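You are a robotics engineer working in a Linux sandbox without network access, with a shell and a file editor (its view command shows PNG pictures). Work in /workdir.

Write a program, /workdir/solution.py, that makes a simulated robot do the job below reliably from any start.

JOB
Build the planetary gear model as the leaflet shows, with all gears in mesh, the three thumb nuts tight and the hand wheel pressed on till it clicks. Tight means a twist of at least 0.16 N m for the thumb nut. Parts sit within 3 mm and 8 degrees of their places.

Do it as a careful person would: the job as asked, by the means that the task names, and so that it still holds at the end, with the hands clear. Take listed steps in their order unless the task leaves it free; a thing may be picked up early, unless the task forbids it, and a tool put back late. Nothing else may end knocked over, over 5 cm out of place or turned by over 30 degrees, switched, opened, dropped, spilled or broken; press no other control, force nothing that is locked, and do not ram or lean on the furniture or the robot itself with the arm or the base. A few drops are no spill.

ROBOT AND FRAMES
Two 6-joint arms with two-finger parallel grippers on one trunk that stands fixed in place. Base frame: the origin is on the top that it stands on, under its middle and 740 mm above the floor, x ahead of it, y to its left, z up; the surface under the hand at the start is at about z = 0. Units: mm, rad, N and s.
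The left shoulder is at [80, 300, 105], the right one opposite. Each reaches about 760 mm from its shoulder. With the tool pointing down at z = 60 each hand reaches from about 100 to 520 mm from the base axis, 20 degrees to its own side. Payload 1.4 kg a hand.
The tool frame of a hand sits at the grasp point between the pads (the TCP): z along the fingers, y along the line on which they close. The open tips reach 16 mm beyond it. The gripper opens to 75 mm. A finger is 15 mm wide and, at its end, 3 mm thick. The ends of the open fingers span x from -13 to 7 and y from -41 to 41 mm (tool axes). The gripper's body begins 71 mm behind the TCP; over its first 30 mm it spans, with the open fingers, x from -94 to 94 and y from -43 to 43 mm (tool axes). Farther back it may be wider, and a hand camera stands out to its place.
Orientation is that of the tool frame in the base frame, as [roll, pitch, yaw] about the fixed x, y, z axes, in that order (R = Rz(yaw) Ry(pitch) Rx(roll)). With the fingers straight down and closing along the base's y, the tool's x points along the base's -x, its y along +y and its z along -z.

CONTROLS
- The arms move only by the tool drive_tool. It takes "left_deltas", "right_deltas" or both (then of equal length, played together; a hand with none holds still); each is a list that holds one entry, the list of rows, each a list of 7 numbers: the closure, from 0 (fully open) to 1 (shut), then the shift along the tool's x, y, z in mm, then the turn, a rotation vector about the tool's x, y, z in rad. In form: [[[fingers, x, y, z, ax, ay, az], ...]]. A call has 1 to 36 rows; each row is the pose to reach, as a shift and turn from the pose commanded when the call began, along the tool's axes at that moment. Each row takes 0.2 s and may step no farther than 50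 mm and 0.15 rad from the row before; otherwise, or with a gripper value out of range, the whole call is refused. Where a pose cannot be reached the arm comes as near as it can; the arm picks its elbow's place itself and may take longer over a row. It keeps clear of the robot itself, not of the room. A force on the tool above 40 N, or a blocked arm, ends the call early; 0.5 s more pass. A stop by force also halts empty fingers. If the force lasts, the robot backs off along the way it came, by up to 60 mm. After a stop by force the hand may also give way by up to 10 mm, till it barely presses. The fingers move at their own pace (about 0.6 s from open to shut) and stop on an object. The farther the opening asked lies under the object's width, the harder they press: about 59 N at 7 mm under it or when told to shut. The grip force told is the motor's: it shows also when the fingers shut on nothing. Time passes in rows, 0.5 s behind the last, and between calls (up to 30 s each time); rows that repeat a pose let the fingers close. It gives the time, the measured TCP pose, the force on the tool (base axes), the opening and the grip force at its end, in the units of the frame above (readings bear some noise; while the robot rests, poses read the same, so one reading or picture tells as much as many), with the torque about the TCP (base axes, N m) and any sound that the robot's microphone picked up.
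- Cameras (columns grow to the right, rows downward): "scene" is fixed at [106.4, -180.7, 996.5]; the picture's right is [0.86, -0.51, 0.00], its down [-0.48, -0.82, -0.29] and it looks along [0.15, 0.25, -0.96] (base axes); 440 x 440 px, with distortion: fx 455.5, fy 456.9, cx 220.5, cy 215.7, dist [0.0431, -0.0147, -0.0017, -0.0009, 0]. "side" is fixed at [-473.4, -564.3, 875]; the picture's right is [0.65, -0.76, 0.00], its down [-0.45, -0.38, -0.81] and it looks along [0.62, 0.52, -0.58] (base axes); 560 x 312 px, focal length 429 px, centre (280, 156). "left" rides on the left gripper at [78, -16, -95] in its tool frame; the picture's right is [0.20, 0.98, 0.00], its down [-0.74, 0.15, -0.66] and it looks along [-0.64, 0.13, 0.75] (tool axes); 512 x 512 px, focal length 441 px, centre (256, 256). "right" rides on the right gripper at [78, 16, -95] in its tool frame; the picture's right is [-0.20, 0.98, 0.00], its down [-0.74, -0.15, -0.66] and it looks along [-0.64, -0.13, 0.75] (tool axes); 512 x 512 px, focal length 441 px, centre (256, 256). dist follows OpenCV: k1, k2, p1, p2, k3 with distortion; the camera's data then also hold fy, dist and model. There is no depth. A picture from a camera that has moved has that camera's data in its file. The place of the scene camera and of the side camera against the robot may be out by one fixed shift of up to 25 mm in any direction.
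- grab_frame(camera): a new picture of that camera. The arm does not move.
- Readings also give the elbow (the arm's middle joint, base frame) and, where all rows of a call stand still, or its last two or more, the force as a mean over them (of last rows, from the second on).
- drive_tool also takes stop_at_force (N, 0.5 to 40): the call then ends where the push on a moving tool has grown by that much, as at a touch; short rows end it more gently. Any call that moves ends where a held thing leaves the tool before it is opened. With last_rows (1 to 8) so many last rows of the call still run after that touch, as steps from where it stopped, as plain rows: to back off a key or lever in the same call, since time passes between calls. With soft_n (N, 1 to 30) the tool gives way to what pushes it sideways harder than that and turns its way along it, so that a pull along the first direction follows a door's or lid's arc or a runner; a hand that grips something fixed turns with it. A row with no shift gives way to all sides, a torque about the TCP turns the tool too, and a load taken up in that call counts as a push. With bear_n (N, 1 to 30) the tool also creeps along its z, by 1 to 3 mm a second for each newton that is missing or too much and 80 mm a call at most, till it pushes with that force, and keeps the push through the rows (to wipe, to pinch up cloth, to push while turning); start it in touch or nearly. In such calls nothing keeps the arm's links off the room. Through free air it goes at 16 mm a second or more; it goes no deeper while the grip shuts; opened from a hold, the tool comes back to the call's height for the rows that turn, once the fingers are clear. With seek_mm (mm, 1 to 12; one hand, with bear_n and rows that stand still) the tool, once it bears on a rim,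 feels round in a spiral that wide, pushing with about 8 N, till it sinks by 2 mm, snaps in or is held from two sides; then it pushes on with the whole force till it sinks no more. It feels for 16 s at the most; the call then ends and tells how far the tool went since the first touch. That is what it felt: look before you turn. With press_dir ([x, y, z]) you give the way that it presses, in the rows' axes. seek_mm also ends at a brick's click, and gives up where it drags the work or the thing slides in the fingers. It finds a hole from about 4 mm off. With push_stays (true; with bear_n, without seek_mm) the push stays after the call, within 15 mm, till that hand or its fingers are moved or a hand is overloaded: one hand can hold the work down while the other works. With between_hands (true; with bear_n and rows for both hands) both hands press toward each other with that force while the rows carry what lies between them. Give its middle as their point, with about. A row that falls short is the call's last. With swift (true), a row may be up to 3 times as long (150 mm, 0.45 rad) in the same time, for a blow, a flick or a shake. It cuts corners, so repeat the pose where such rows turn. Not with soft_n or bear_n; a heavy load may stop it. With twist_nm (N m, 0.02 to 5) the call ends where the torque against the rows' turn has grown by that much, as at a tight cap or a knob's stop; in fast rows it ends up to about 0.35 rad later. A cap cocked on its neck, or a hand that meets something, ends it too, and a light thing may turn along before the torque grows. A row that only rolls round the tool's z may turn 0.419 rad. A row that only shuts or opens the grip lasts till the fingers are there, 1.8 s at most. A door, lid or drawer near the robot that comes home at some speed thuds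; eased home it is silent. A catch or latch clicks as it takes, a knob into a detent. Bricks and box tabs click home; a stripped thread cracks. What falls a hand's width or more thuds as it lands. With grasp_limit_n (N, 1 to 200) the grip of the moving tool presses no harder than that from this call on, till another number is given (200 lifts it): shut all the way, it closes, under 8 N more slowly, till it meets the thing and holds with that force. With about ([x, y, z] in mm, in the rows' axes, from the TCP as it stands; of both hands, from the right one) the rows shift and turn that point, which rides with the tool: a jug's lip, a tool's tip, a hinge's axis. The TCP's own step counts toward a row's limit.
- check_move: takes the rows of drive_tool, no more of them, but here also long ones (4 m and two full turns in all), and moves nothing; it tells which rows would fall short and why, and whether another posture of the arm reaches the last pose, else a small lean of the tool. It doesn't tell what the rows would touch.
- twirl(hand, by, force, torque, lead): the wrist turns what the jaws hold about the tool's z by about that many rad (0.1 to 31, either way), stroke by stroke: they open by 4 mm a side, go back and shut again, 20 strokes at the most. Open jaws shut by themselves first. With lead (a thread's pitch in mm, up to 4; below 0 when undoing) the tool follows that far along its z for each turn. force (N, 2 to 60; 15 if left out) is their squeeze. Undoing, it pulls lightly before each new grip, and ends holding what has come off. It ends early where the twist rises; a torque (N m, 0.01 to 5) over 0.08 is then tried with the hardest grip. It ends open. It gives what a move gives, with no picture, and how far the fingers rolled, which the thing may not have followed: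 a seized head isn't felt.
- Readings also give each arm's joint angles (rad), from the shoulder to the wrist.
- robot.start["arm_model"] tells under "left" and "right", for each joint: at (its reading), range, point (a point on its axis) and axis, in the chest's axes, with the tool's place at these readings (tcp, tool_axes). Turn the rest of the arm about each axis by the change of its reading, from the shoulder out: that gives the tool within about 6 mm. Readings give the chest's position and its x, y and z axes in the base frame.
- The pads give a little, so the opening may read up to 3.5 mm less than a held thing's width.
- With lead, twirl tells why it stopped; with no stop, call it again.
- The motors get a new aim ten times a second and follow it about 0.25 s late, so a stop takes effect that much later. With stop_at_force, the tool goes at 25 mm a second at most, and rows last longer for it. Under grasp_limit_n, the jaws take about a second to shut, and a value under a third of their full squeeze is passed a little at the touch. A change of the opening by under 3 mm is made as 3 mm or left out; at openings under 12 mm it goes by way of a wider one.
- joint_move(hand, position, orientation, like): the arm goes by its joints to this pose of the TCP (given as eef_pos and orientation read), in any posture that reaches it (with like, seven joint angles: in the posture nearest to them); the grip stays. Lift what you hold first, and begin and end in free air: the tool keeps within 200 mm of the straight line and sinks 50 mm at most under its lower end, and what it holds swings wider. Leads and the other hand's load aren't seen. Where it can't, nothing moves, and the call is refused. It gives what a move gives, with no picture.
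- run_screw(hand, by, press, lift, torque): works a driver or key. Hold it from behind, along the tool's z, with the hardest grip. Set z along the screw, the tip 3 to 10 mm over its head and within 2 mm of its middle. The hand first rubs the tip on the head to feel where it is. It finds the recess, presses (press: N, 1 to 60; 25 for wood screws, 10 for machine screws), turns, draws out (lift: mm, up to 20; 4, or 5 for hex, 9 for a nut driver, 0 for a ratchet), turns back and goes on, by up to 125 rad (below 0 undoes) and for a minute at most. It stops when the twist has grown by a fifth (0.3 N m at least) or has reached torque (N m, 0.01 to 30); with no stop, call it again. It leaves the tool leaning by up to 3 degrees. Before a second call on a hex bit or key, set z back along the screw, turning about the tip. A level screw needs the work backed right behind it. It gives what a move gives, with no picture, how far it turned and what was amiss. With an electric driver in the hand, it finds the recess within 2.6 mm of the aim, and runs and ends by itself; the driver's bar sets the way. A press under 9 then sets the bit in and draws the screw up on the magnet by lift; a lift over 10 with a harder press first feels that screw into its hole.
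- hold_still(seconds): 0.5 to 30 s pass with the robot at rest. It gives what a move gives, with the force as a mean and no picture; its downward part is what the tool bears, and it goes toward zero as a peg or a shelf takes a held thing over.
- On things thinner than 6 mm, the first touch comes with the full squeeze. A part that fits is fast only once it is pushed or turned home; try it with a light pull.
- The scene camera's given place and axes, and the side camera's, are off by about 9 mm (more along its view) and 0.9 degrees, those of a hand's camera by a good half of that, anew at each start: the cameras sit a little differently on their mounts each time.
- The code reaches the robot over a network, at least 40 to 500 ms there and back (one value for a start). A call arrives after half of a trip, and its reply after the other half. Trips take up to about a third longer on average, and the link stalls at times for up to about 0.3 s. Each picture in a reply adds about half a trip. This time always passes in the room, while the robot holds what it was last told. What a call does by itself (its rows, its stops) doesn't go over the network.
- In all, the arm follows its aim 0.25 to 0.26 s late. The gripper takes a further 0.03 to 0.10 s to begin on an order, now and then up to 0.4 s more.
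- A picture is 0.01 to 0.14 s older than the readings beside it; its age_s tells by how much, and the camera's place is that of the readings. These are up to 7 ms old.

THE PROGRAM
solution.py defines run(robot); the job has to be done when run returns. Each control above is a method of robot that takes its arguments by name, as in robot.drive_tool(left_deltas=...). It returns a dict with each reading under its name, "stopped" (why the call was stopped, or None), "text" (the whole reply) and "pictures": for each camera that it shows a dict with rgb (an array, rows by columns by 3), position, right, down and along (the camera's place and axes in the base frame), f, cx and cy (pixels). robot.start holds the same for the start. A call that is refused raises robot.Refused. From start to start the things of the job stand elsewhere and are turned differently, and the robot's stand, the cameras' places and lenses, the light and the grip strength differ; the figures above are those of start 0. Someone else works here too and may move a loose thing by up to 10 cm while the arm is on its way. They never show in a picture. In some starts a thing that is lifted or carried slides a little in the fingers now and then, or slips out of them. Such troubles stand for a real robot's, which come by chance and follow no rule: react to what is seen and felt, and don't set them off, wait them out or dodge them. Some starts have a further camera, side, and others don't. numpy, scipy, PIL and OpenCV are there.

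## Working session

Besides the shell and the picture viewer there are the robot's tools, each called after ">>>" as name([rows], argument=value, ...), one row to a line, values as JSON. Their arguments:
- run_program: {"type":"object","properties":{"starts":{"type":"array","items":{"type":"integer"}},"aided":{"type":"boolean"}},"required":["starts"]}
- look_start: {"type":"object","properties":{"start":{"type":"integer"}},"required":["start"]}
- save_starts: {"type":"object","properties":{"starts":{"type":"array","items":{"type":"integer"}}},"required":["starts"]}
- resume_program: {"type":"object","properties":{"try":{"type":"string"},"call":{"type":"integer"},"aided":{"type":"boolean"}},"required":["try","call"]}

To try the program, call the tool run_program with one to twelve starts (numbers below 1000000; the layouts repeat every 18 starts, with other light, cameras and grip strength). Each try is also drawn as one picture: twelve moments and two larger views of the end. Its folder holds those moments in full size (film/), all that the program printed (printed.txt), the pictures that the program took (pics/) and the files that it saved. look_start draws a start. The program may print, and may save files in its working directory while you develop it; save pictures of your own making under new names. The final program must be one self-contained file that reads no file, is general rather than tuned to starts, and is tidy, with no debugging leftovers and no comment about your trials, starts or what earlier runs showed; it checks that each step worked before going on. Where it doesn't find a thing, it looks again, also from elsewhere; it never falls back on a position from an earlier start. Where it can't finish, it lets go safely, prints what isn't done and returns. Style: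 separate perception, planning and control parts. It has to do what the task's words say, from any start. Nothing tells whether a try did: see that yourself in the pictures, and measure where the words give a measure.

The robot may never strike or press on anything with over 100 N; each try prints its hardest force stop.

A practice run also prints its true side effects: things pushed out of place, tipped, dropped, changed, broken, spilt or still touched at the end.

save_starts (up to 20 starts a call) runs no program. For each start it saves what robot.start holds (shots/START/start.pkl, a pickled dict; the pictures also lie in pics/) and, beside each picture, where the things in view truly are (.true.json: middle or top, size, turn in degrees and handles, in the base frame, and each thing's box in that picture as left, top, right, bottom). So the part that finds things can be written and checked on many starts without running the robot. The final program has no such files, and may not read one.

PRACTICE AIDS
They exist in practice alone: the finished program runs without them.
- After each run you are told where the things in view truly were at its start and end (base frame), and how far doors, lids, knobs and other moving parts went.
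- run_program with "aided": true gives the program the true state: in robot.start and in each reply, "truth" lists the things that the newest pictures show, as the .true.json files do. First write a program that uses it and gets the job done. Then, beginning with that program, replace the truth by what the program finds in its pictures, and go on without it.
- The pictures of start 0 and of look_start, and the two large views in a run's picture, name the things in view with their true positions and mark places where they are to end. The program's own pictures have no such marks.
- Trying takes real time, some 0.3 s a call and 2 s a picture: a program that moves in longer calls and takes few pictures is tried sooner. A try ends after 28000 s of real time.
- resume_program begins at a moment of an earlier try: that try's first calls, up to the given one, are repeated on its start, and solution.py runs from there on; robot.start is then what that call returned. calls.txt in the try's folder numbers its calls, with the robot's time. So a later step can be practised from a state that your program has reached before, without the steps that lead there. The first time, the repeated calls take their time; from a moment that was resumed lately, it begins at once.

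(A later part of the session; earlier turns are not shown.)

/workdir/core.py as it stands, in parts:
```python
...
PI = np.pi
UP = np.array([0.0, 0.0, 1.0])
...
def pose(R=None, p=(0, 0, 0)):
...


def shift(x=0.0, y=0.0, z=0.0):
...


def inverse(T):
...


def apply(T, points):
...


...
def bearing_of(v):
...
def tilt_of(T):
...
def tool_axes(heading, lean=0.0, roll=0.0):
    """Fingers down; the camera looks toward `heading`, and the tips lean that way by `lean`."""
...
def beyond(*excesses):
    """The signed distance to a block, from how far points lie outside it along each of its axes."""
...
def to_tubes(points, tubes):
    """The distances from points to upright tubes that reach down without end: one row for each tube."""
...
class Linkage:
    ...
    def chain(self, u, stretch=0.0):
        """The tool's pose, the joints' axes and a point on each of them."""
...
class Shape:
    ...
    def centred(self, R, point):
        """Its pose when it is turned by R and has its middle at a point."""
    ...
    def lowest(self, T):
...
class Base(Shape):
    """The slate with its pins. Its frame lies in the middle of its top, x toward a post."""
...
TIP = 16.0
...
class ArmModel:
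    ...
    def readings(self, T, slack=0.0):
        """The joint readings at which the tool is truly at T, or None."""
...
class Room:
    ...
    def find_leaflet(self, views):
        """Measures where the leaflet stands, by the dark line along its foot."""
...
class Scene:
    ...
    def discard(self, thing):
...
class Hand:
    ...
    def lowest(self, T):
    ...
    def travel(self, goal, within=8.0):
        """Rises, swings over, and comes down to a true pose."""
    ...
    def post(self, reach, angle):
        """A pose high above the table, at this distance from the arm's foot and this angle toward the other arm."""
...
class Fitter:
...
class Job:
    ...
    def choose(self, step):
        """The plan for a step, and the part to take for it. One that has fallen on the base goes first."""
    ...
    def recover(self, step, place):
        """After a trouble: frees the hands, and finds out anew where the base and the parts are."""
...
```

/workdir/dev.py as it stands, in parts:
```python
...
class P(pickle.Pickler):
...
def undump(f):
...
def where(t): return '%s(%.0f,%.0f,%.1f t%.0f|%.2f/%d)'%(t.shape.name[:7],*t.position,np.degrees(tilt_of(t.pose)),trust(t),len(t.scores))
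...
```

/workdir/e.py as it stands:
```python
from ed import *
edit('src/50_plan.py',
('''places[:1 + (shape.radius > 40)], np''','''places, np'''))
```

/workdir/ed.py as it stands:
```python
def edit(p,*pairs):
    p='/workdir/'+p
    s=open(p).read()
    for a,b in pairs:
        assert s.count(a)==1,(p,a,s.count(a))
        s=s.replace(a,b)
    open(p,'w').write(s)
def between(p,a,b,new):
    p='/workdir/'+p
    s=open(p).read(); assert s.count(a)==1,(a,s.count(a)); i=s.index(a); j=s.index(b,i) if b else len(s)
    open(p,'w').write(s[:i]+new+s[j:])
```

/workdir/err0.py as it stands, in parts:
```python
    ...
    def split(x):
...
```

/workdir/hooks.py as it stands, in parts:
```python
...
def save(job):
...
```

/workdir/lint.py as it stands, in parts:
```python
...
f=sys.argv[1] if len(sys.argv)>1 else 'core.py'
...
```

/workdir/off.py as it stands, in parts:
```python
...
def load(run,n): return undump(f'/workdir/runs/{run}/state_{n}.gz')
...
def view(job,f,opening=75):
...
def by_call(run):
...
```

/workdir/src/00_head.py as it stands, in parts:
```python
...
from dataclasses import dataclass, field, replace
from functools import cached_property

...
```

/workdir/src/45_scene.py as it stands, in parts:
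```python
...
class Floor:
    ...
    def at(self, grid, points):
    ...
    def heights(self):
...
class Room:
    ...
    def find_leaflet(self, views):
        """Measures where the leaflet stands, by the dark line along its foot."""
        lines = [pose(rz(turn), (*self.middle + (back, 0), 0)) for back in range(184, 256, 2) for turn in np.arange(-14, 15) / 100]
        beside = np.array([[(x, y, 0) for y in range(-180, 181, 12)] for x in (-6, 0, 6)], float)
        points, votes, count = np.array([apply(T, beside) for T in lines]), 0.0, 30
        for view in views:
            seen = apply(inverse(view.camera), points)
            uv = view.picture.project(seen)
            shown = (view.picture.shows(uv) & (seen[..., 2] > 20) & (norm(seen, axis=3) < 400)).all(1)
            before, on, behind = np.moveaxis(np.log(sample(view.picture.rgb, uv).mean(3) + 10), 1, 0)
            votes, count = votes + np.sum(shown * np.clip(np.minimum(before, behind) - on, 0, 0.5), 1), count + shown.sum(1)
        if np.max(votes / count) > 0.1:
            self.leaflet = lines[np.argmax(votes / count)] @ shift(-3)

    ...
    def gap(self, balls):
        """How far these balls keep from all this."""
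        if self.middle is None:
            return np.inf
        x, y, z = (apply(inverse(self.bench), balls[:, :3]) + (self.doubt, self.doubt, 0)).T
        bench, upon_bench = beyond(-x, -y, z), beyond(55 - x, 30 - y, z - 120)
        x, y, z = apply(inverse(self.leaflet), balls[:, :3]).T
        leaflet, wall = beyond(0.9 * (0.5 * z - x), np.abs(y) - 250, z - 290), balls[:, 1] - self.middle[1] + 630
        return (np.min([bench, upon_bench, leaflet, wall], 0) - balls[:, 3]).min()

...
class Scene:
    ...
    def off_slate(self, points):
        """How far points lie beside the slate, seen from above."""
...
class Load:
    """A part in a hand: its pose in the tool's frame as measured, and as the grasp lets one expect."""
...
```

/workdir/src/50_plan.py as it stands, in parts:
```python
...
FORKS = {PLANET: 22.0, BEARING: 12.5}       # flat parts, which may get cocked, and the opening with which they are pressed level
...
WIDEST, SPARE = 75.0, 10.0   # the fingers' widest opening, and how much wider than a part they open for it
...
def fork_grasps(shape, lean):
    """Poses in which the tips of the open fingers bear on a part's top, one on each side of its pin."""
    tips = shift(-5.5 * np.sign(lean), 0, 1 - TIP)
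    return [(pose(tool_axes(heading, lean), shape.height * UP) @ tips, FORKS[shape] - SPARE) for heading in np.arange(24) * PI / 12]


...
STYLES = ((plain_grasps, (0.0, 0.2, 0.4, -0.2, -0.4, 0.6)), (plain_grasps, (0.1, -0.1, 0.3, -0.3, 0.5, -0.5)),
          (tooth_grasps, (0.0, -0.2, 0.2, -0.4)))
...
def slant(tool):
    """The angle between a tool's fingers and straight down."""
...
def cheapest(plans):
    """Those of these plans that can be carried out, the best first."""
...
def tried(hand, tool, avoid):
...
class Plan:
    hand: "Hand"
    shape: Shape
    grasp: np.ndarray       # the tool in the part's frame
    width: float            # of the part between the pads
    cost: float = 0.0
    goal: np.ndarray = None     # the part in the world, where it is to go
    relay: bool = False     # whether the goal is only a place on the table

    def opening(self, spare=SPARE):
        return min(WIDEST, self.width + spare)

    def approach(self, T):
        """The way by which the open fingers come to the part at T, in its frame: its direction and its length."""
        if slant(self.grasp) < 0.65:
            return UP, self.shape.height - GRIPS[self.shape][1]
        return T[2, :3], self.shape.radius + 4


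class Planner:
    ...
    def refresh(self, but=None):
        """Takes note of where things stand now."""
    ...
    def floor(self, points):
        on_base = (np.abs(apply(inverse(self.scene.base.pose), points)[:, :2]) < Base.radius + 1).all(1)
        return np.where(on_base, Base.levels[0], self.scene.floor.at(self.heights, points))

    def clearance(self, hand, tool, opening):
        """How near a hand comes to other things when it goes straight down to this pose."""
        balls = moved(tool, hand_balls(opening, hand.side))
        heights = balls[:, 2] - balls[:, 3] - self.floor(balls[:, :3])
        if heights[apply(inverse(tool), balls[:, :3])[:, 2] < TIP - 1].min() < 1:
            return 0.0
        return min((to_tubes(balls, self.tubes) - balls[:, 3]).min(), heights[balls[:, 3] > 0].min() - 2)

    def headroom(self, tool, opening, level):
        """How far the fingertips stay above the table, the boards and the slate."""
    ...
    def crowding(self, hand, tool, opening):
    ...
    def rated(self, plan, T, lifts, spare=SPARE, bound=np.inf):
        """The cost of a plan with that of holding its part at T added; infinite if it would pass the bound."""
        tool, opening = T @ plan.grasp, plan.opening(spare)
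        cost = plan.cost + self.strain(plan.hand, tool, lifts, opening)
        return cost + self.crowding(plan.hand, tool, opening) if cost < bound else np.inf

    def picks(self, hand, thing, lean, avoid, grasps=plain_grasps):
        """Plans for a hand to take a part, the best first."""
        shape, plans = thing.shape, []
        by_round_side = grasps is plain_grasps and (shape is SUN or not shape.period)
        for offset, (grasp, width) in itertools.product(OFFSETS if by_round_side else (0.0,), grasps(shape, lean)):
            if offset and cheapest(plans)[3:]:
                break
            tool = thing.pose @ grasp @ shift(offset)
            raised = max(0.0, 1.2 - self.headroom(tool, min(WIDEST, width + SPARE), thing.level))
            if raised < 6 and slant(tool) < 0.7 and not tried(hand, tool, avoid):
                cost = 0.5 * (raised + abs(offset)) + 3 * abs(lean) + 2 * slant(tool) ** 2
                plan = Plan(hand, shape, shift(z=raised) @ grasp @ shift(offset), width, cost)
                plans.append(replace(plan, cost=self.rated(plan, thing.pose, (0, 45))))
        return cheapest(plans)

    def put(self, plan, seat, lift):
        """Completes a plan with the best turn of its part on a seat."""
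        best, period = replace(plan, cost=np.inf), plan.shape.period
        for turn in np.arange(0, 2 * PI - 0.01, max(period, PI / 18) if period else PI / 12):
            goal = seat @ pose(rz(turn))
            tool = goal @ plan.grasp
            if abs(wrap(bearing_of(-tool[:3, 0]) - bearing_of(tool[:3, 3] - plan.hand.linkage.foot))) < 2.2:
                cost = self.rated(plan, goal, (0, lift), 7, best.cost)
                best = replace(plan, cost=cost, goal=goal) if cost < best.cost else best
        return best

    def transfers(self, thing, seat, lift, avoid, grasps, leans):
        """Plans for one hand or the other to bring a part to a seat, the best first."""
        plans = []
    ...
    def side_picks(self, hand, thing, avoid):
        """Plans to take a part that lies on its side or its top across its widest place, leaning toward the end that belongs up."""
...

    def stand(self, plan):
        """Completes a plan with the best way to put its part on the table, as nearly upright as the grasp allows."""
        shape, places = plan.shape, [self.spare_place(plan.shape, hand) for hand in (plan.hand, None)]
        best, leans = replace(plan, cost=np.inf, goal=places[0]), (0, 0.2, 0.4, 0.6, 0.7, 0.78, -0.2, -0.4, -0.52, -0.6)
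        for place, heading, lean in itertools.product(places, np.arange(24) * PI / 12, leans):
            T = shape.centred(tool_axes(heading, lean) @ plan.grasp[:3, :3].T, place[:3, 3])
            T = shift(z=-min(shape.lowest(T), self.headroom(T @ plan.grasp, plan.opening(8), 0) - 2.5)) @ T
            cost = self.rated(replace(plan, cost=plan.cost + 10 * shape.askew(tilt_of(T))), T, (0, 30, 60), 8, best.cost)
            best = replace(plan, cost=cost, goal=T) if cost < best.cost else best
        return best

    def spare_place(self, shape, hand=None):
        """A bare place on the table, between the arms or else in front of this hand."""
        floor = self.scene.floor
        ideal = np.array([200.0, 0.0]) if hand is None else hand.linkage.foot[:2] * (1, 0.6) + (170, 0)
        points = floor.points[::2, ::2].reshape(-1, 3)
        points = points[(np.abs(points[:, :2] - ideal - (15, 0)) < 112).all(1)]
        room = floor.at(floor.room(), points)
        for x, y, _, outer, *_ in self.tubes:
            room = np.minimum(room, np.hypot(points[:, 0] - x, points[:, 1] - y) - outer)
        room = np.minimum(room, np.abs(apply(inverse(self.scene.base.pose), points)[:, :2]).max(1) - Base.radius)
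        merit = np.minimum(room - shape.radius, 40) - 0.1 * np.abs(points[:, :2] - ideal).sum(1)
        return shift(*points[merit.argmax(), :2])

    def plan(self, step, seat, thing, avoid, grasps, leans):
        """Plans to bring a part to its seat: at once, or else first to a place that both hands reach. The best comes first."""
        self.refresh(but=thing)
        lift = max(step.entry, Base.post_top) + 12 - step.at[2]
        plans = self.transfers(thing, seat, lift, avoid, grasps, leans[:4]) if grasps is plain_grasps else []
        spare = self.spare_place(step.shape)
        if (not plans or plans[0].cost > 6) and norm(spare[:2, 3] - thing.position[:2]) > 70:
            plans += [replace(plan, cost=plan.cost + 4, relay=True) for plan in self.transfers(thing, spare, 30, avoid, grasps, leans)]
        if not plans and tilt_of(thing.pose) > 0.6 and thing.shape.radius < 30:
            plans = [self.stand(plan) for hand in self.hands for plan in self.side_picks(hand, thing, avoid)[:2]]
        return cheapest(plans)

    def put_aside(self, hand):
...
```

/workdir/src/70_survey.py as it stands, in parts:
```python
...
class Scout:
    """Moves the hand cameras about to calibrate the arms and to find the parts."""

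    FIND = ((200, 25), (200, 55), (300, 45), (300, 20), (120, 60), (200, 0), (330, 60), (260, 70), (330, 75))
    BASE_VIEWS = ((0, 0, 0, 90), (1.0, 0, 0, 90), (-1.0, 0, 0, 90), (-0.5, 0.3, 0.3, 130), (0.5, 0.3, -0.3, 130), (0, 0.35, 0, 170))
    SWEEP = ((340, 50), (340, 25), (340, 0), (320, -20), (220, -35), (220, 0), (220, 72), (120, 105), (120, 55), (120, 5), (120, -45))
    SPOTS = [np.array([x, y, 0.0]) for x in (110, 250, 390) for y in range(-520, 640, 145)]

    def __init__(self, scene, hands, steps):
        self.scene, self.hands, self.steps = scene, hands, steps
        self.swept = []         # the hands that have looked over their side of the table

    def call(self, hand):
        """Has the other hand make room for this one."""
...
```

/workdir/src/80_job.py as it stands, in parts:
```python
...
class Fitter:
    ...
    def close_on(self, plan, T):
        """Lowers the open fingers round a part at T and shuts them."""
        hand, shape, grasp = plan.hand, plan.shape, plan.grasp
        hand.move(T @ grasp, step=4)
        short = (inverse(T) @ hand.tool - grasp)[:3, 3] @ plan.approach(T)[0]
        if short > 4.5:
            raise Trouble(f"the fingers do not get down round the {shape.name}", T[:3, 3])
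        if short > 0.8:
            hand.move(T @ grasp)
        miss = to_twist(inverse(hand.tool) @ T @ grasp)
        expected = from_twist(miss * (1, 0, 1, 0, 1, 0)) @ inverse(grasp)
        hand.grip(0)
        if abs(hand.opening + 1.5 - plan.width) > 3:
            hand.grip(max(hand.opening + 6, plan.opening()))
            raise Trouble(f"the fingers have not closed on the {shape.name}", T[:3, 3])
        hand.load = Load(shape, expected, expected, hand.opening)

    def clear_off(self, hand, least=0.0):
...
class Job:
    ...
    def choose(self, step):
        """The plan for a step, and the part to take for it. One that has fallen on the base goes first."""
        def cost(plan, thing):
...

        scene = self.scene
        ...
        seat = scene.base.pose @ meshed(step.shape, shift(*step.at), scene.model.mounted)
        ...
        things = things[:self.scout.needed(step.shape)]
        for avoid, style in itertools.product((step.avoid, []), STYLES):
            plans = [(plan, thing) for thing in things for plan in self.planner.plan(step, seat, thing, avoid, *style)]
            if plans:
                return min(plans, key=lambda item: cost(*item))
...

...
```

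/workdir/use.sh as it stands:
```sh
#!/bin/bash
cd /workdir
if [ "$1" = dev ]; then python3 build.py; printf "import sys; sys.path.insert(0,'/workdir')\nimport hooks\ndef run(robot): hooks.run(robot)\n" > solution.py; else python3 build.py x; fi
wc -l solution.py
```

```bash
cd /workdir && cat > e1.py <<'EOF'
from ed import *
edit('src/45_scene.py',('beyond(0.9 * (0.5 * z - x)','beyond(0.9 * (0.45 * z - x)'),
('''        if np.max(votes / count) > 0.1:''','''        if np.max(votes / count) > 0.15:'''))
edit('src/50_plan.py',
('''    return [(pose(tool_axes(heading, lean), shape.height * UP) @ tips, FORKS[shape] - SPARE) for heading in np.arange(24) * PI / 12]
''','''    return [(pose(tool_axes(heading, lean), shape.height * UP) @ tips, FORKS[shape]) for heading in np.arange(24) * PI / 12]
'''),
('''    relay: bool = False     # whether the goal is only a place on the table

    def opening(self, spare=SPARE):
        return min(WIDEST, self.width + spare)
''','''    relay: bool = False     # whether the goal is only a place on the table
    spare: float = SPARE    # how much wider than the part the fingers open at most
    give: float = 0.0       # how much narrower the part gets if it turns between the pads

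    def opening(self, spare=SPARE):
        return min(WIDEST, self.width + min(spare, self.spare))
'''),
('''        on_base = (np.abs(apply(inverse(self.scene.base.pose), points)[:, :2]) < Base.radius + 1).all(1)
        return np.where(on_base, Base.levels[0], self.scene.floor.at(self.heights, points))
''','''        return np.where(self.scene.off_slate(points) < 1, Base.levels[0], self.scene.floor.at(self.heights, points))
'''),
('''        return min((to_tubes(balls, self.tubes) - balls[:, 3]).min(), heights[balls[:, 3] > 0].min() - 2)
''','''        beside = self.scene.off_slate(balls[balls[:, 2] < Base.levels[0] - 3, :3]).min(initial=np.inf)
        return min((to_tubes(balls, self.tubes) - balls[:, 3]).min(), heights[balls[:, 3] > 0].min() - 2, beside)
'''),
('''        return cost + self.crowding(plan.hand, tool, opening) if cost < bound else np.inf
''','''        for fingers, weight in ((opening, 1.0), (plan.width, 0.4)):
            cost += weight * self.crowding(plan.hand, tool, fingers) if cost < bound else np.inf
        return cost
'''),
('''                plan = Plan(hand, shape, shift(z=raised) @ grasp @ shift(offset), width, cost)
''','''                plan = Plan(hand, shape, shift(z=raised) @ grasp @ shift(offset), width, cost, spare=SPARE * (grasps is not fork_grasps))
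'''),
('''    def stand(self, plan):''','''    def tight_picks(self, hand, thing, avoid):
        """Plans to take a small part that lies in a tight place from any side, however it then sits between the pads."""
        shape, hull, plans = thing.shape, apply(thing.pose, thing.shape.hull), []
        for way, lean in itertools.product(np.arange(24) * PI / 12, (0.0, 0.2, -0.2, 0.4, -0.4, 0.6)):
            R = tool_axes(way, lean)
            reach = (hull - apply(thing.pose, shape.middle)) @ R[:, 1]
            width = np.ptp(reach)
            for offset in (0.0, -3.0, 3.0, 6.0):
                tool = pose(R, apply(thing.pose, shape.middle)) @ shift(0.5 + offset, reach.max() - width / 2, 4 - TIP)
                raised = max(0.0, 1.0 - self.headroom(tool, width + 7, 0))
                if raised < 5 and not tried(hand, tool, avoid):
                    plan = Plan(hand, shape, inverse(thing.pose) @ shift(z=raised) @ tool, width, 0.5 * (raised + abs(offset)) + 0.2 * width,
                                relay=True, spare=7, give=width - min(2 * shape.radius, shape.height))
                    plans.append(replace(plan, cost=self.rated(plan, thing.pose, (0, 45))))
        return cheapest(plans)

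    def stand(self, plan):'''),
('''        room = np.minimum(room, np.abs(apply(inverse(self.scene.base.pose), points)[:, :2]).max(1) - Base.radius)
''','''        room = np.minimum(room, self.scene.off_slate(points))
'''),
('''        if not plans and tilt_of(thing.pose) > 0.6 and thing.shape.radius < 30:
            plans = [self.stand(plan) for hand in self.hands for plan in self.side_picks(hand, thing, avoid)[:2]]
        return cheapest(plans)
''','''        return cheapest(plans)

    def rescue(self, thing, avoid, picks):
        """Plans to put a part that has fallen over on a bare place, by a grasp of this kind. The best comes first."""
        if tilt_of(thing.pose) < 0.6 or thing.shape.radius > 30:
            return []
        self.refresh(but=thing)
        return cheapest(self.stand(plan) for hand in self.hands for plan in picks(hand, thing, avoid)[:2])

    def options(self, step, seat, avoid):
        """Ways to plan a step for a given part, in the order in which they are to be tried."""
        plain, *others = (partial(self.plan, step, seat, avoid, *style) for style in STYLES)
        upending, freeing = (partial(self.rescue, avoid=avoid, picks=picks) for picks in (self.side_picks, self.tight_picks))
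        return [lambda thing: plain(thing) or upending(thing), *others, freeing]
'''),
('def plan(self, step, seat, thing, avoid, grasps, leans):','def plan(self, step, seat, avoid, grasps, leans, thing):'))
edit('src/80_job.py',
('''        for avoid, style in itertools.product((step.avoid, []), STYLES):
            plans = [(plan, thing) for thing in things for plan in self.planner.plan(step, seat, thing, avoid, *style)]
''','''        for option in (option for avoid in (step.avoid, []) for option in self.planner.options(step, seat, avoid)):
            plans = [(plan, thing) for thing in things for plan in option(thing)]
'''),
('''        if abs(hand.opening + 1.5 - plan.width) > 3:
''','''        if not -3 < plan.width - hand.opening - 1.5 < 3 + plan.give:
'''),
('''        hand.load = Load(shape, expected, expected, hand.opening)
''','''        hand.load = Load(shape, expected, expected, min(hand.opening, plan.width - plan.give))
'''))
edit('src/00_head.py',('import cached_property','import cached_property, partial'))
EOF
python3 e1.py && ./use.sh dev && python3 lint.py; cat src/00_head.py; grep -n "TROUBLE\|=====\|#####" runs/050_start154/log.txt | tail -30; ls runs/050_start154/*.gz | tail -12
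```

```text
3 solution.py
unused globals set()
unknown attrs {'drive_tool', '__dict__', 'Refused', 'hold_still', 'grab_frame', 'start'}
unused attrs {'k', 'y'}
long lines [1884]
"""Builds the planetary gear model with two arms and their hand cameras.

Lengths are in mm, angles in rad, forces in N. A pose is a 4 x 4 matrix.
The frame of a part lies in the middle of its underside, z up.
"""
import contextlib
import itertools
from dataclasses import dataclass, field, replace
from functools import cached_property, partial

import cv2
import numpy as np
from scipy.spatial.transform import Rotation

1130:[1293] TROUBLE ('no thumb nut is within reach', array([513.45, 222.22,  11.58])) <- build advance bring choose
1132:[1293] ##### recover thumb nut on post 3 [513.45 222.22  11.58] t=2569 cpu=242 real=5736 mem=447
1140:[1303] ##### recovered hand wh(426,-186,5.9 t0|8.75/42) thumb n(513,223,11.9 t90|0.47/4)
1141:[1303] ===== thumb nut on post 3  t=2585 cpu=243 real=5751 mem=447
1142:[1303] TROUBLE ('no thumb nut is within reach', array([513.14, 222.54,  11.87])) <- build advance bring choose
1144:[1303] ##### recover thumb nut on post 3 [513.14 222.54  11.87] t=2585 cpu=244 real=5752 mem=447
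1260:[1532] ##### recovered hand wh(426,-186,5.9 t0|10.37/48) thumb n(513,223,12.1 t89|2.74/23)
1261:[1532] ===== thumb nut on post 3  t=3032 cpu=292 real=6153 mem=447
1262:[1532] TROUBLE ('no thumb nut is within reach', array([512.85, 222.88,  12.12])) <- build advance bring choose
1264:[1532] ##### recover thumb nut on post 3 [512.85 222.88  12.12] t=3032 cpu=293 real=6154 mem=447
1377:[1756] ##### recovered hand wh(426,-186,5.9 t0|11.87/54) thumb n(513,223,12.0 t89|2.63/23)
1378:[1756] ===== thumb nut on post 3  t=3470 cpu=341 real=6582 mem=447
1379:[1756] TROUBLE ('no thumb nut is within reach', array([512.79, 222.92,  12.02])) <- build advance bring choose
1381:[1756] ##### recover thumb nut on post 3 [512.79 222.92  12.02] t=3470 cpu=342 real=6583 mem=447
1494:[1980] ##### recovered hand wh(426,-186,5.9 t0|13.45/60) thumb n(513,223,11.9 t90|2.57/23)
1495:[1980] ===== thumb nut on post 3  t=3906 cpu=390 real=7017 mem=447
1496:[1980] TROUBLE ('no thumb nut is within reach', array([512.89, 222.97,  11.9 ])) <- build advance bring choose
1498:[1980] ##### recover thumb nut on post 3 [512.89 222.97  11.9 ] t=3906 cpu=391 real=7018 mem=447
1539:[2056] ##### recovered hand wh(426,-186,5.9 t0|14.19/63) thumb n(513,223,12.0 t89|0.80/7) thumb n(192,707,31.8 t148|0.02/4)
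1540:[2056] ===== thumb nut on post 3  t=4048 cpu=405 real=7155 mem=447
1543:[2059] TROUBLE ('the thumb nut is not where it was seen', array([192.34, 706.94,  31.79])) <- build advance bring take
1545:[2059] ##### recover thumb nut on post 3 [192.34 706.94  31.79] t=4058 cpu=407 real=7165 mem=447
1697:[2310] ##### recovered hand wh(426,-186,5.9 t0|15.94/70) thumb n(513,223,11.9 t89|1.53/13)
1698:[2310] ===== thumb nut on post 3  t=4512 cpu=459 real=7649 mem=447
1699:[2310] TROUBLE ('no thumb nut is within reach', array([512.98, 222.95,  11.86])) <- build advance bring choose
1701:[2310] ##### recover thumb nut on post 3 [512.98 222.95  11.86] t=4512 cpu=460 real=7650 mem=447
1824:[2546] ##### recovered hand wh(426,-186,5.9 t0|17.49/76) thumb n(513,223,12.2 t89|2.77/23)
1825:[2546] ===== thumb nut on post 3  t=4979 cpu=518 real=8101 mem=447
1826:[2546] TROUBLE ('no thumb nut is within reach', array([512.61, 223.18,  12.17])) <- build advance bring choose
1828:[2546] TROUBLE ('the thumb nut on post 3 has gone wrong too often',) <- build
runs/050_start154/state_554.gz
runs/050_start154/state_560.gz
runs/050_start154/state_582.gz
runs/050_start154/state_625.gz
runs/050_start154/state_752.gz
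runs/050_start154/state_763.gz
runs/050_start154/state_897.gz
runs/050_start154/state_962.gz
runs/050_start154/state_965.gz
runs/050_start154/state_976.gz
runs/050_start154/state_985.gz
runs/050_start154/state_996.gz
```

```bash
cd /workdir && cat > e1.py <<'EOF'
from ed import *
edit('src/50_plan.py',('''                    plan = Plan(hand, shape, inverse(thing.pose) @ shift(z=raised) @ tool, width, 0.5 * (raised + abs(offset)) + 0.2 * width,
                                relay=True, spare=7, give=width - min(2 * shape.radius, shape.height))
''','''                    grasp, cost = inverse(thing.pose) @ shift(z=raised) @ tool, 0.5 * (raised + abs(offset)) + 0.2 * width
                    plan = Plan(hand, shape, grasp, width, cost, relay=True, spare=7, give=width - min(2 * shape.radius, shape.height))
'''))
EOF
python3 e1.py; ./use.sh dev; python3 lint.py | tail -1; cat >> off.py <<'EOF'
def leaf(job,run):
    room=job.scene.room; b=room.middle; P=by_call(run)
    n=min(int(f.split('_')[-1][:-3]) for f in glob.glob(f'/workdir/runs/{run}/state_*.gz'))
    room.leaflet=shift(b[0]+185,b[1]); room.find_leaflet([view(job,P[c]) for c in P if 10<c<=n]); return room.leaflet
def say(plan,thing):
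    tool=thing.pose@plan.grasp
    return '%s cost %.1f w %.1f give %.1f slant %.2f head %.0f tcp %s goal %s t%.0f'%(plan.hand.side,plan.cost,plan.width,plan.give,slant(tool),np.degrees(bearing_of(-tool[:3,0])),tool[:3,3].round(1),plan.goal[:3,3].round(),np.degrees(tilt_of(plan.goal)))
EOF
cat > o37.py <<'EOF'
from off import *
for run,job in (('050_start154',load('050_start154',1303)),('050_start161',undump('old/s161.gz'))):
    L=leaf(job,run); np.save('old/leaf%s.npy'%run[-3:],L); t=time.time(); step=job.steps[0]
    print([where(t) for t in job.scene.parts if t.shape is step.shape],L[:2,3])
    try:
        plan,thing=job.choose(step); print(where(thing),say(plan,thing),'%.1fs'%(time.time()-t))
        job.planner.refresh(thing)
        for h in job.hands:
            for p in job.planner.tight_picks(h,thing,[])[:4]: p.goal=np.eye(4); print('   tight',say(p,thing),'clear %.1f'%job.planner.clearance(h,thing.pose@p.grasp,p.opening()))
    except Trouble as e: print(e)
EOF
python3 o37.py
```

```text
3 solution.py
long lines []
[] [528.65 145.22]
no thumb nut is to be seen
['sleeve(347,-152,6.6 t89|0.40/3)'] [521.47 -54.68]
sleeve(347,-152,6.6 t89|0.40/3) right cost 18.8 w 22.0 give 9.0 slant 0.20 head -90 tcp [ 353.7 -150.5   18.1] goal [205.   6.  15.] t124 2.0s
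   tight right cost 8.4 w 22.0 give 9.0 slant 0.20 head -90 tcp [ 353.7 -150.5   18.1] goal [0. 0. 0.] t0 clear 3.4
   tight right cost 8.4 w 22.0 give 9.0 slant 0.00 head -90 tcp [ 353.7 -148.2   18.8] goal [0. 0. 0.] t0 clear 3.9
   tight right cost 9.6 w 20.5 give 7.5 slant 0.60 head 75 tcp [ 351.2 -155.    18.2] goal [0. 0. 0.] t0 clear 2.8
   tight right cost 9.8 w 22.0 give 9.0 slant 0.60 head 90 tcp [ 353.7 -155.4   18.2] goal [0. 0. 0.] t0 clear 3.1
```

```bash
cd /workdir && ls runs/050_start154/state_1[2-5]*.gz; sed -n 1108,1131p runs/050_start154/log.txt | cut -c1-220; sed -i "s/load('050_start154',1303)/load('050_start154',1272)/" o37.py; cat > o38.py <<'EOF'
from off import *
job=load('050_start154',1293); job.scene.room.leaflet=np.load('old/leaf154.npy'); sc=job.scene; step=job.steps[0]; sc.misses=[]
for d in (0,45,90,135,180,270):
  for x in (513,517):
    T=NUT.centred(rz(np.radians(d))@ry(PI/2),np.array([x,222,12.15])); t=sc.map.add(NUT,T); t.scores[None]=1
    t0=time.time()
    try:
        plan,thing=job.choose(step); print(d,x,say(plan,thing),'%.1fs'%(time.time()-t0)); sc.discard(t)
    except Trouble as e: print(d,x,e)
EOF
python3 o38.py
```

```text
runs/050_start154/state_1260.gz
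runs/050_start154/state_1272.gz
runs/050_start154/state_1293.gz
runs/050_start154/state_1303.gz
runs/050_start154/state_1532.gz
[1272] !! drive_tool stopped in row 7 (right hand): the held thing left the tool; the commanded pose is now the measured one []
[1272] TROUBLE ('the thumb nut has slipped from the fingers', array([337.72,  78.62, 120.76])) <- build advance bring mount travel follow note
thumb nut on post 3: the thumb nut has slipped from the fingers
[1272] ##### recover thumb nut on post 3 [337.72  78.62 120.76] t=2530 cpu=238 real=5700 mem=447
[1275]   grip 75.0  F[-0.3  0.3  0.9] T[ 0.    0.01 -0.02] w74.8
[1276]   grip 75.0  F[-0.4 -0.1  0.1] T[0.   0.01 0.03] w75.0
[1279] look left jit (0.24 -0.20 -0.06 | -0.0 -0.0 0.0) BASE 0.55 
[1279]  ONPIN thumb nut None 0.23 seen 0.72
[1281] look left jit (-0.39 0.17 0.09 | -0.0 -0.1 -0.1) BASE 0.55 
[1281]  ONPIN thumb nut None 0.20 seen 1.00
[1283] look left jit (0.01 -0.05 0.04 | -0.0 -0.0 0.0) BASE 0.61 
[1283]  ONPIN thumb nut None 0.09 seen 1.00
[1283] search (array([337.72,  78.62, 120.76]),) ['thumb nut']
[1285] look left jit (0.45 0.50 -0.12 | -0.0 0.0 -0.0) BASE 0.48 
[1287] look left jit (0.17 0.26 0.47 | -0.1 -0.1 0.0) BASE 0.59 
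[1287] confirm thumb n(510,221,14.3 t88|0.12/1)
[1289] look left jit (0.22 0.17 0.25 | -0.0 0.1 -0.0) BASE -1.00 thum:0.63
[1291] look left jit (0.04 -0.54 0.15 | 0.1 0.0 0.1) BASE -1.00 thum:0.63
[1293] look left jit (0.05 0.08 0.12 | -0.0 0.0 -0.0) BASE -1.00 thum:0.61
[1293]   -> thumb n(513,222,11.6 t89|0.49/4)
[1293] ##### recovered hand wh(426,-186,5.9 t0|8.75/42) thumb n(513,222,11.6 t89|0.49/4)
[1293] ===== thumb nut on post 3  t=2569 cpu=242 real=5736 mem=447
[1293] TROUBLE ('no thumb nut is within reach', array([513.45, 222.22,  11.58])) <- build advance bring choose
thumb nut on post 3: no thumb nut is within reach
0 513 left cost 33.1 w 24.0 give 0.0 slant 0.40 head -0 tcp [505.1 222.   21.8] goal [192.  11.  10.] t68 1.9s
0 517 left cost 33.8 w 24.0 give 0.0 slant 0.60 head -0 tcp [509.8 222.   21.8] goal [192.  11.  11.] t80 1.8s
45 513 left cost 34.1 w 24.0 give 0.0 slant 0.40 head 45 tcp [507.4 216.4  21.8] goal [192.  11.  10.] t68 1.9s
45 517 left cost 22.2 w 14.4 give 0.0 slant 0.60 head -45 tcp [510.3 225.5  21.8] goal [184.  -3.  12.] t90 2.5s
90 513 left cost 19.7 w 19.1 give 4.7 slant 0.60 head -15 tcp [505.6 222.3  21.8] goal [187. 176.  11.] t77 2.6s
90 517 left cost 20.4 w 19.1 give 4.7 slant 0.60 head -15 tcp [509.6 222.3  21.8] goal [187. 176.  11.] t77 2.6s
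135 513 left cost 15.6 w 24.0 give 0.0 slant 0.75 head -45 tcp [505.4 229.6  18.5] goal [181. 184.   2.] t13 1.9s
135 517 left cost 15.5 w 25.9 give 11.5 slant 0.60 head -15 tcp [510.1 223.9  21.8] goal [185. 184.   5.] t36 2.5s
180 513 left cost 14.6 w 24.0 give 0.0 slant 0.60 head -0 tcp [505.8 222.   21.8] goal [181. 185.   3.] t21 2.0s
180 517 left cost 14.0 w 24.0 give 0.0 slant 0.68 head -0 tcp [509.1 222.   21.2] goal [181. 185.   2.] t17 2.0s
270 513 left cost 20.6 w 14.4 give 0.0 slant 0.60 head -0 tcp [505.8 224.2  21.8] goal [200.   7.  12.] t90 2.8s
270 517 left cost 20.8 w 14.4 give 0.0 slant 0.60 head -0 tcp [509.8 224.2  21.8] goal [200.   7.  12.] t90 2.7s
```

```bash
cd /workdir && cat > o39.py <<'EOF'
from off import *
from mont import mont
import reg
for run in ('050_start159','050_start144','050_start160'):
    n=min(int(f.split('_')[-1][:-3]) for f in glob.glob(f'runs/{run}/state_*.gz'))
    job=load(run,n); leaf(job,run)
    for h in job.hands:
        h.opening=75; h.jitter=np.zeros(6)
        for alt in ((120,105),(140,95),(160,88),(150,85),(130,90),(120,90)):
            out=[]; h.u=h.arm.readings(h.post(220,0)); h.reading=h.linkage.chain(h.u)[0]
            for reach,angle in ((220,72),alt,(120,55)):
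                T=next(filter(h.can_go,(h.post(reach+m,angle) for m in (0,20,40,60))),None)
                if T is None: out.append(None); continue
                h.mingap=99; h.travel(T,within=np.inf); out.append((round(norm(T[:2,3]-h.linkage.foot[:2])),T[:3,3].round().tolist(),round(h.mingap,1)))
            print(run,h.side,alt,out[1],out[2][2])
print([h.linkage.foot for h in job.hands])
EOF
python3 o39.py; grep -n "leant" -r runs/*/log.txt | cut -c1-250
```

```text
050_start159 left (120, 105) (120, [29.0, 184.0, 125.0], np.float64(10.4)) 10.5
050_start159 left (140, 95) (140, [48.0, 161.0, 125.0], np.float64(19.8)) 10.7
050_start159 left (160, 88) (160, [66.0, 140.0, 140.0], np.float64(33.3)) 10.8
050_start159 left (150, 85) (150, [73.0, 151.0, 125.0], np.float64(24.8)) 10.7
050_start159 left (130, 90) (130, [60.0, 170.0, 125.0], np.float64(15.0)) 10.7
050_start159 left (120, 90) (120, [60.0, 180.0, 125.0], np.float64(10.5)) 10.5
050_start159 right (120, 105) (160, [19.0, -145.0, 125.0], np.float64(12.9)) 18.2
050_start159 right (140, 95) (160, [46.0, -141.0, 125.0], np.float64(18.8)) 18.7
050_start159 right (160, 88) (160, [66.0, -140.0, 125.0], np.float64(19.1)) 19.5
050_start159 right (150, 85) (170, [75.0, -131.0, 125.0], np.float64(29.3)) 25.5
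050_start159 right (130, 90) (170, [60.0, -130.0, 125.0], np.float64(29.0)) 25.1
050_start159 right (120, 90) (160, [60.0, -140.0, 125.0], np.float64(19.0)) 19.3
050_start144 left (120, 105) (120, [29.0, 184.0, 140.0], np.float64(24.3)) 21.8
050_start144 left (140, 95) (140, [47.0, 160.0, 140.0], np.float64(32.3)) 21.7
050_start144 left (160, 88) (160, [65.0, 140.0, 140.0], np.float64(41.2)) 21.7
050_start144 left (150, 85) (150, [73.0, 150.0, 140.0], np.float64(36.3)) 21.7
050_start144 left (130, 90) (130, [60.0, 170.0, 140.0], np.float64(27.7)) 21.7
050_start144 left (120, 90) (120, [60.0, 180.0, 140.0], np.float64(23.6)) 21.7
050_start144 right (120, 105) (120, [29.0, -184.0, 140.0], np.float64(23.9)) 23.6
050_start144 right (140, 95) (140, [47.0, -161.0, 140.0], np.float64(33.3)) 23.6
050_start144 right (160, 88) (160, [65.0, -140.0, 140.0], np.float64(43.0)) 23.6
050_start144 right (150, 85) (150, [73.0, -151.0, 140.0], np.float64(38.1)) 23.6
050_start144 right (130, 90) (130, [60.0, -170.0, 140.0], np.float64(28.6)) 23.6
050_start144 right (120, 90) (120, [60.0, -180.0, 140.0], np.float64(24.1)) 23.6
050_start160 left (120, 105) (120, [29.0, 184.0, 125.0], np.float64(12.7)) 12.9
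050_start160 left (140, 95) (140, [48.0, 161.0, 140.0], np.float64(27.0)) 14.2
050_start160 left (160, 88) (160, [66.0, 140.0, 140.0], np.float64(36.7)) 14.2
050_start160 left (150, 85) (150, [73.0, 151.0, 140.0], np.float64(32.0)) 14.2
050_start160 left (130, 90) (130, [60.0, 170.0, 140.0], np.float64(22.6)) 14.2
050_start160 left (120, 90) (120, [60.0, 180.0, 125.0], np.float64(13.0)) 13.2
050_start160 right (120, 105) (120, [29.0, -184.0, 140.0], np.float64(24.8)) 22.2
050_start160 right (140, 95) (140, [48.0, -161.0, 140.0], np.float64(32.9)) 22.2
050_start160 right (160, 88) (160, [66.0, -140.0, 140.0], np.float64(41.8)) 22.2
050_start160 right (150, 85) (150, [73.0, -151.0, 140.0], np.float64(36.9)) 22.2
050_start160 right (130, 90) (130, [60.0, -170.0, 140.0], np.float64(28.3)) 22.2
050_start160 right (120, 90) (120, [60.0, -180.0, 140.0], np.float64(24.1)) 22.2
[array([ 60. , 300. , 104.9]), array([  60. , -300. ,  104.9])]
runs/036_start69/log.txt:8:[135] TEXT drive_tool ['the right forearm leant on something, up to 150 N', 'hardest press of base, trunk or arm so far: 146 N', 'stops so far: 1', 'stopped in row 9 (right hand): the arm was blocked (forearm on something o
runs/039_start73/log.txt:852:[1079] TEXT drive_tool ['the right forearm leant on something, up to 30 N', 'stops so far: 1'] ['stopped', 'text', 'time', "right joints allow a turn about the tool's z of", 'the right forearm leant on something, up to 30
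runs/039_start84/log.txt:2:[111] TEXT drive_tool ['the right upper arm leant on something, up to 25 N'] ['stopped', 'text', 'time', "right joints allow a turn about the tool's z of", 'the right upper arm leant on something, up to 25 N', 'pictures']
runs/039_start84/log.txt:4:[113] TEXT drive_tool ['hardest press of base, trunk or arm so far: 35 N', 'stops so far: 1', 'stopped in row 2 (right hand): the arm was blocked; the commanded pose is now the measured one'] ['stopped', 'text', 'time', "ri
runs/050_start159/log.txt:2:[79] TEXT drive_tool ['the right forearm leant on something, up to 38 N', 'hardest press of base, trunk or arm so far: 36 N', 'stops so far: 1', "stopped in row 5 (right hand): the arm was blocked (forearm on the robot's b
```

```bash
cd /workdir && sed -i 's/(220, 72), (120, 105), (120, 55)/(220, 72), (150, 85), (120, 55)/' src/70_survey.py && ./use.sh dev && cat case.py resume.txt; grep -n "def begin" -A22 dev.py; grep -n "#####\|TROUBLE" runs/050_start161/log.txt | head -8 | cut -c1-200
```

```text
3 solution.py
for s in job.steps+job.done: s.pinched=np.zeros(3)
if start==134:
    del job.steps[1:]; job.PATIENCE=3
    job.recover(job.steps[0],None)
    job.build()
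else:
    job.steps[0].pinched=job.hands[0].tool[:3,1]; del job.steps[3:]; job.PATIENCE=3
    for s in job.steps: s.caught=38
    old=Fitter.push
    def push(f,hand,step):
        if step.placed is None:
            for k in range(2): hand.press(7,1.6)
        return old(f,hand,step)
    Fitter.push=push
    job.build()
/workdir/runs/045_start134/state_574.gz
/workdir/runs/045_start126/state_277.gz
53:def begin(robot):
54-    global R
55-    R=Rec(robot); job=None
56-    if 'arm_model' not in robot.start or robot.start['time']>0:
57-        f=[l for l in open('/workdir/resume.txt').read().split() if '_start'+os.getcwd().split('start')[-1].split('/')[0]+'/' in l][-1]; R.n=int(f.split('_')[-1].split('.')[0]); job=undump(f)
58-        log('resumed',f)
59-    return job or Job(R)
401:[430] TROUBLE ('the ring gear has slipped from the fingers', array([379.81, 200.86,  67.5 ])) <- build advance bring take clear_off rise move follow note
403:[430] ##### recover ring gear [379.81 200.86  67.5 ] t=640 cpu=84 real=1225 mem=328
417:[445] ##### recovered bridge(417,104,19.8 t0|4.53/19) hand wh(413,-389,5.8 t0|3.65/13) ring ge(424,239,6.2 t0|0.78/3) sleeve(392,-208,6.1 t0|2.45/14) sleeve(391,-267,6.1 t0|2.94/14) sleeve(390,-32
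537:[516] TROUBLE ('the sleeve has slipped from the fingers', array([ 357.2 , -119.05,  118.43])) <- build advance bring mount travel follow note
539:[516] ##### recover sleeve on post 2 [ 357.2  -119.05  118.43] t=767 cpu=91 real=1444 mem=328
667:[720] ##### recovered bridge(417,104,19.8 t0|8.10/34) hand wh(413,-389,5.8 t0|5.02/18) sleeve(391,-327,6.1 t0|6.76/31) thumb n(452,-208,5.8 t0|6.80/36) thumb n(451,-268,5.8 t0|6.38/36) thumb n(426
703:[746] TROUBLE ('no sleeve is to be seen',) <- build advance bring choose
705:[746] ##### recover sleeve on post 3 None t=1106 cpu=145 real=1909 mem=328
```

```bash
cd /workdir && cat > case.py <<'EOF'
job.scene.room.leaflet=np.load('/workdir/old/leaf%d.npy'%start); job.PATIENCE=4
if start==161:
    del job.steps[2:]
    job.recover(job.steps[0],np.array([357.2,-119.05,118.43]))
else:
    del job.steps[1:]
    job.recover(job.steps[0],np.array([337.72,78.62,120.76]))
    Fitter.tighten=lambda f,s:None
EOF
printf '/workdir/runs/050_start161/state_516.gz\n/workdir/runs/050_start154/state_1272.gz\n' > resume.txt; echo short > mode.txt
cat > o40.py <<'EOF'
from off import *
import sys
rng=np.random.default_rng(int(sys.argv[1]))
cases=[('050_start161',n) for n in ('first',)]+[('050_start154','first'),('050_start155','first'),('050_start159','first')]
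for run,_ in cases:
    S=sorted(int(f.split('_')[-1][:-3]) for f in glob.glob(f'runs/{run}/state_*.gz'))
    seen=set(); L=None
    for n in S:
        job=load(run,n)
        if not job.steps: break
        step=job.steps[0]; shape=step.shape; sc=job.scene
        if shape in seen or step.placed is not None or shape.radius>30 or any(h.load for h in job.hands): continue
        if shape is SPACER and step.at[0]==0: continue
        seen.add(shape); L=leaf(job,run) if L is None else L; sc.room.leaflet=L
        for t in [t for t in sc.parts if t.shape is shape]: sc.discard(t)
        fails=[]; tight=0; k=0; job.planner.refresh()
        while k<8:
            p=apply(sc.base.pose,np.r_[rng.uniform(-115,115,2),0]); tilt=rng.choice([0,PI/2,PI/2,PI] if shape in (SPACER,BEARING,NUT,SLEEVE) else [0,PI,PI/2] if shape is not SUN else [0,1.9])
            T=shape.centred(rz(rng.uniform(0,7))@ry(tilt),p); job.planner.refresh(); hull=apply(T,shape.hull); fl=job.planner.floor(hull)
            if np.ptp(fl)>0: continue
            T=shift(z=fl[0]-shape.lowest(T))@T
            if to_tubes(np.c_[apply(T,shape.hull),np.zeros(len(hull))],job.planner.tubes).min()<0: continue
            k+=1; t=sc.map.add(shape,T); t.scores[None]=1
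            try:
                plan,_=job.choose(step); tight+=plan.spare==7; sc.discard(t)
            except Trouble: fails.append((apply(inverse(sc.base.pose),apply(T,shape.middle)).round().tolist(),round(np.degrees(tilt))))
            sc.misses=[]
        print(run,shape.name,'tight',tight,'fails',fails,flush=True)
EOF
(timeout 900 python3 o40.py 1 > r1.txt 2>&1 &) ; sleep 1
```

```text
(no output)
```

>>> resume_program(try="050_start161", call=516)

```text
start 161: the program ran to its end; ended at 1446 s after 428 calls; force stops 0; side effects: none; picture: runs/051_start161/film.png
truly, at the start (base frame, mm): slate gear base middle [320.0, -53.0, 38.0], turned -96.0 degrees; gear spacer middle [301.0, -440.0, 4.0], turned 67.0 degrees; gear spacer middle [280.0, -265.0, 10.0], turned -90.0 degrees; gear spacer middle [280.0, -325.0, 10.0], turned -90.0 degrees; gear spacer middle [192.0, -424.0, 4.0], turned -60.0 degrees; planet bearing middle [338.0, -205.0, 18.0], turned -90.0 degrees; planet gear middle [292.0, 293.0, 12.0], turned -90.0 degrees; pillar sleeve middle [396.0, -205.0, 15.0], turned -90.0 degrees; planet bearing middle [338.0, -265.0, 18.0], turned -90.0 degrees; planet gear middle [292.0, 221.0, 12.0], turned -90.0 degrees; pillar sleeve middle [396.0, -265.0, 15.0], turned -90.0 degrees; planet bearing middle [338.0, -325.0, 18.0], turned -90.0 degrees; planet gear middle [363.0, 142.0, 12.0], turned -95.0 degrees; pillar sleeve middle [396.0, -325.0, 15.0], turned -90.0 degrees; sun gear middle [63.0, 91.0, 23.0], turned 7.0 degrees; ring gear middle [420.0, 243.0, 16.0], turned -90.0 degrees
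truly, at the end (base frame, mm): slate gear base middle [320.0, -53.0, 38.0], turned -96.0 degrees; gear spacer middle [320.0, -53.0, 29.0], turned 150.0 degrees; gear spacer middle [356.0, -57.0, 29.0], turned 8.0 degrees; gear spacer middle [298.0, -83.0, 29.0], turned 8.0 degrees; planet bearing middle [298.0, -82.0, 36.0], turned -67.0 degrees; planet gear middle [299.0, -82.0, 39.0], turned -109.0 degrees; pillar sleeve middle [299.0, -82.0, 49.0], turned -84.0 degrees; planet bearing middle [356.0, -57.0, 36.0], turned -7.0 degrees; planet gear middle [305.0, -21.0, 39.0], turned -112.0 degrees; pillar sleeve middle [356.0, -57.0, 49.0], turned 8.0 degrees; planet bearing middle [305.0, -21.0, 36.0], turned -67.0 degrees; planet gear middle [355.0, -57.0, 39.0], turned -79.0 degrees; pillar sleeve middle [305.0, -21.0, 49.0], turned -82.0 degrees; sun gear middle [319.0, -53.0, 56.0], turned -127.0 degrees; ring gear middle [320.0, -53.0, 35.0], turned -176.0 degrees; gear bridge middle [425.0, 107.0, 23.0], turned -90.0 degrees
left: 0 [] troubles 3 t=1446 cpu=100 real=1529 mem=261
```

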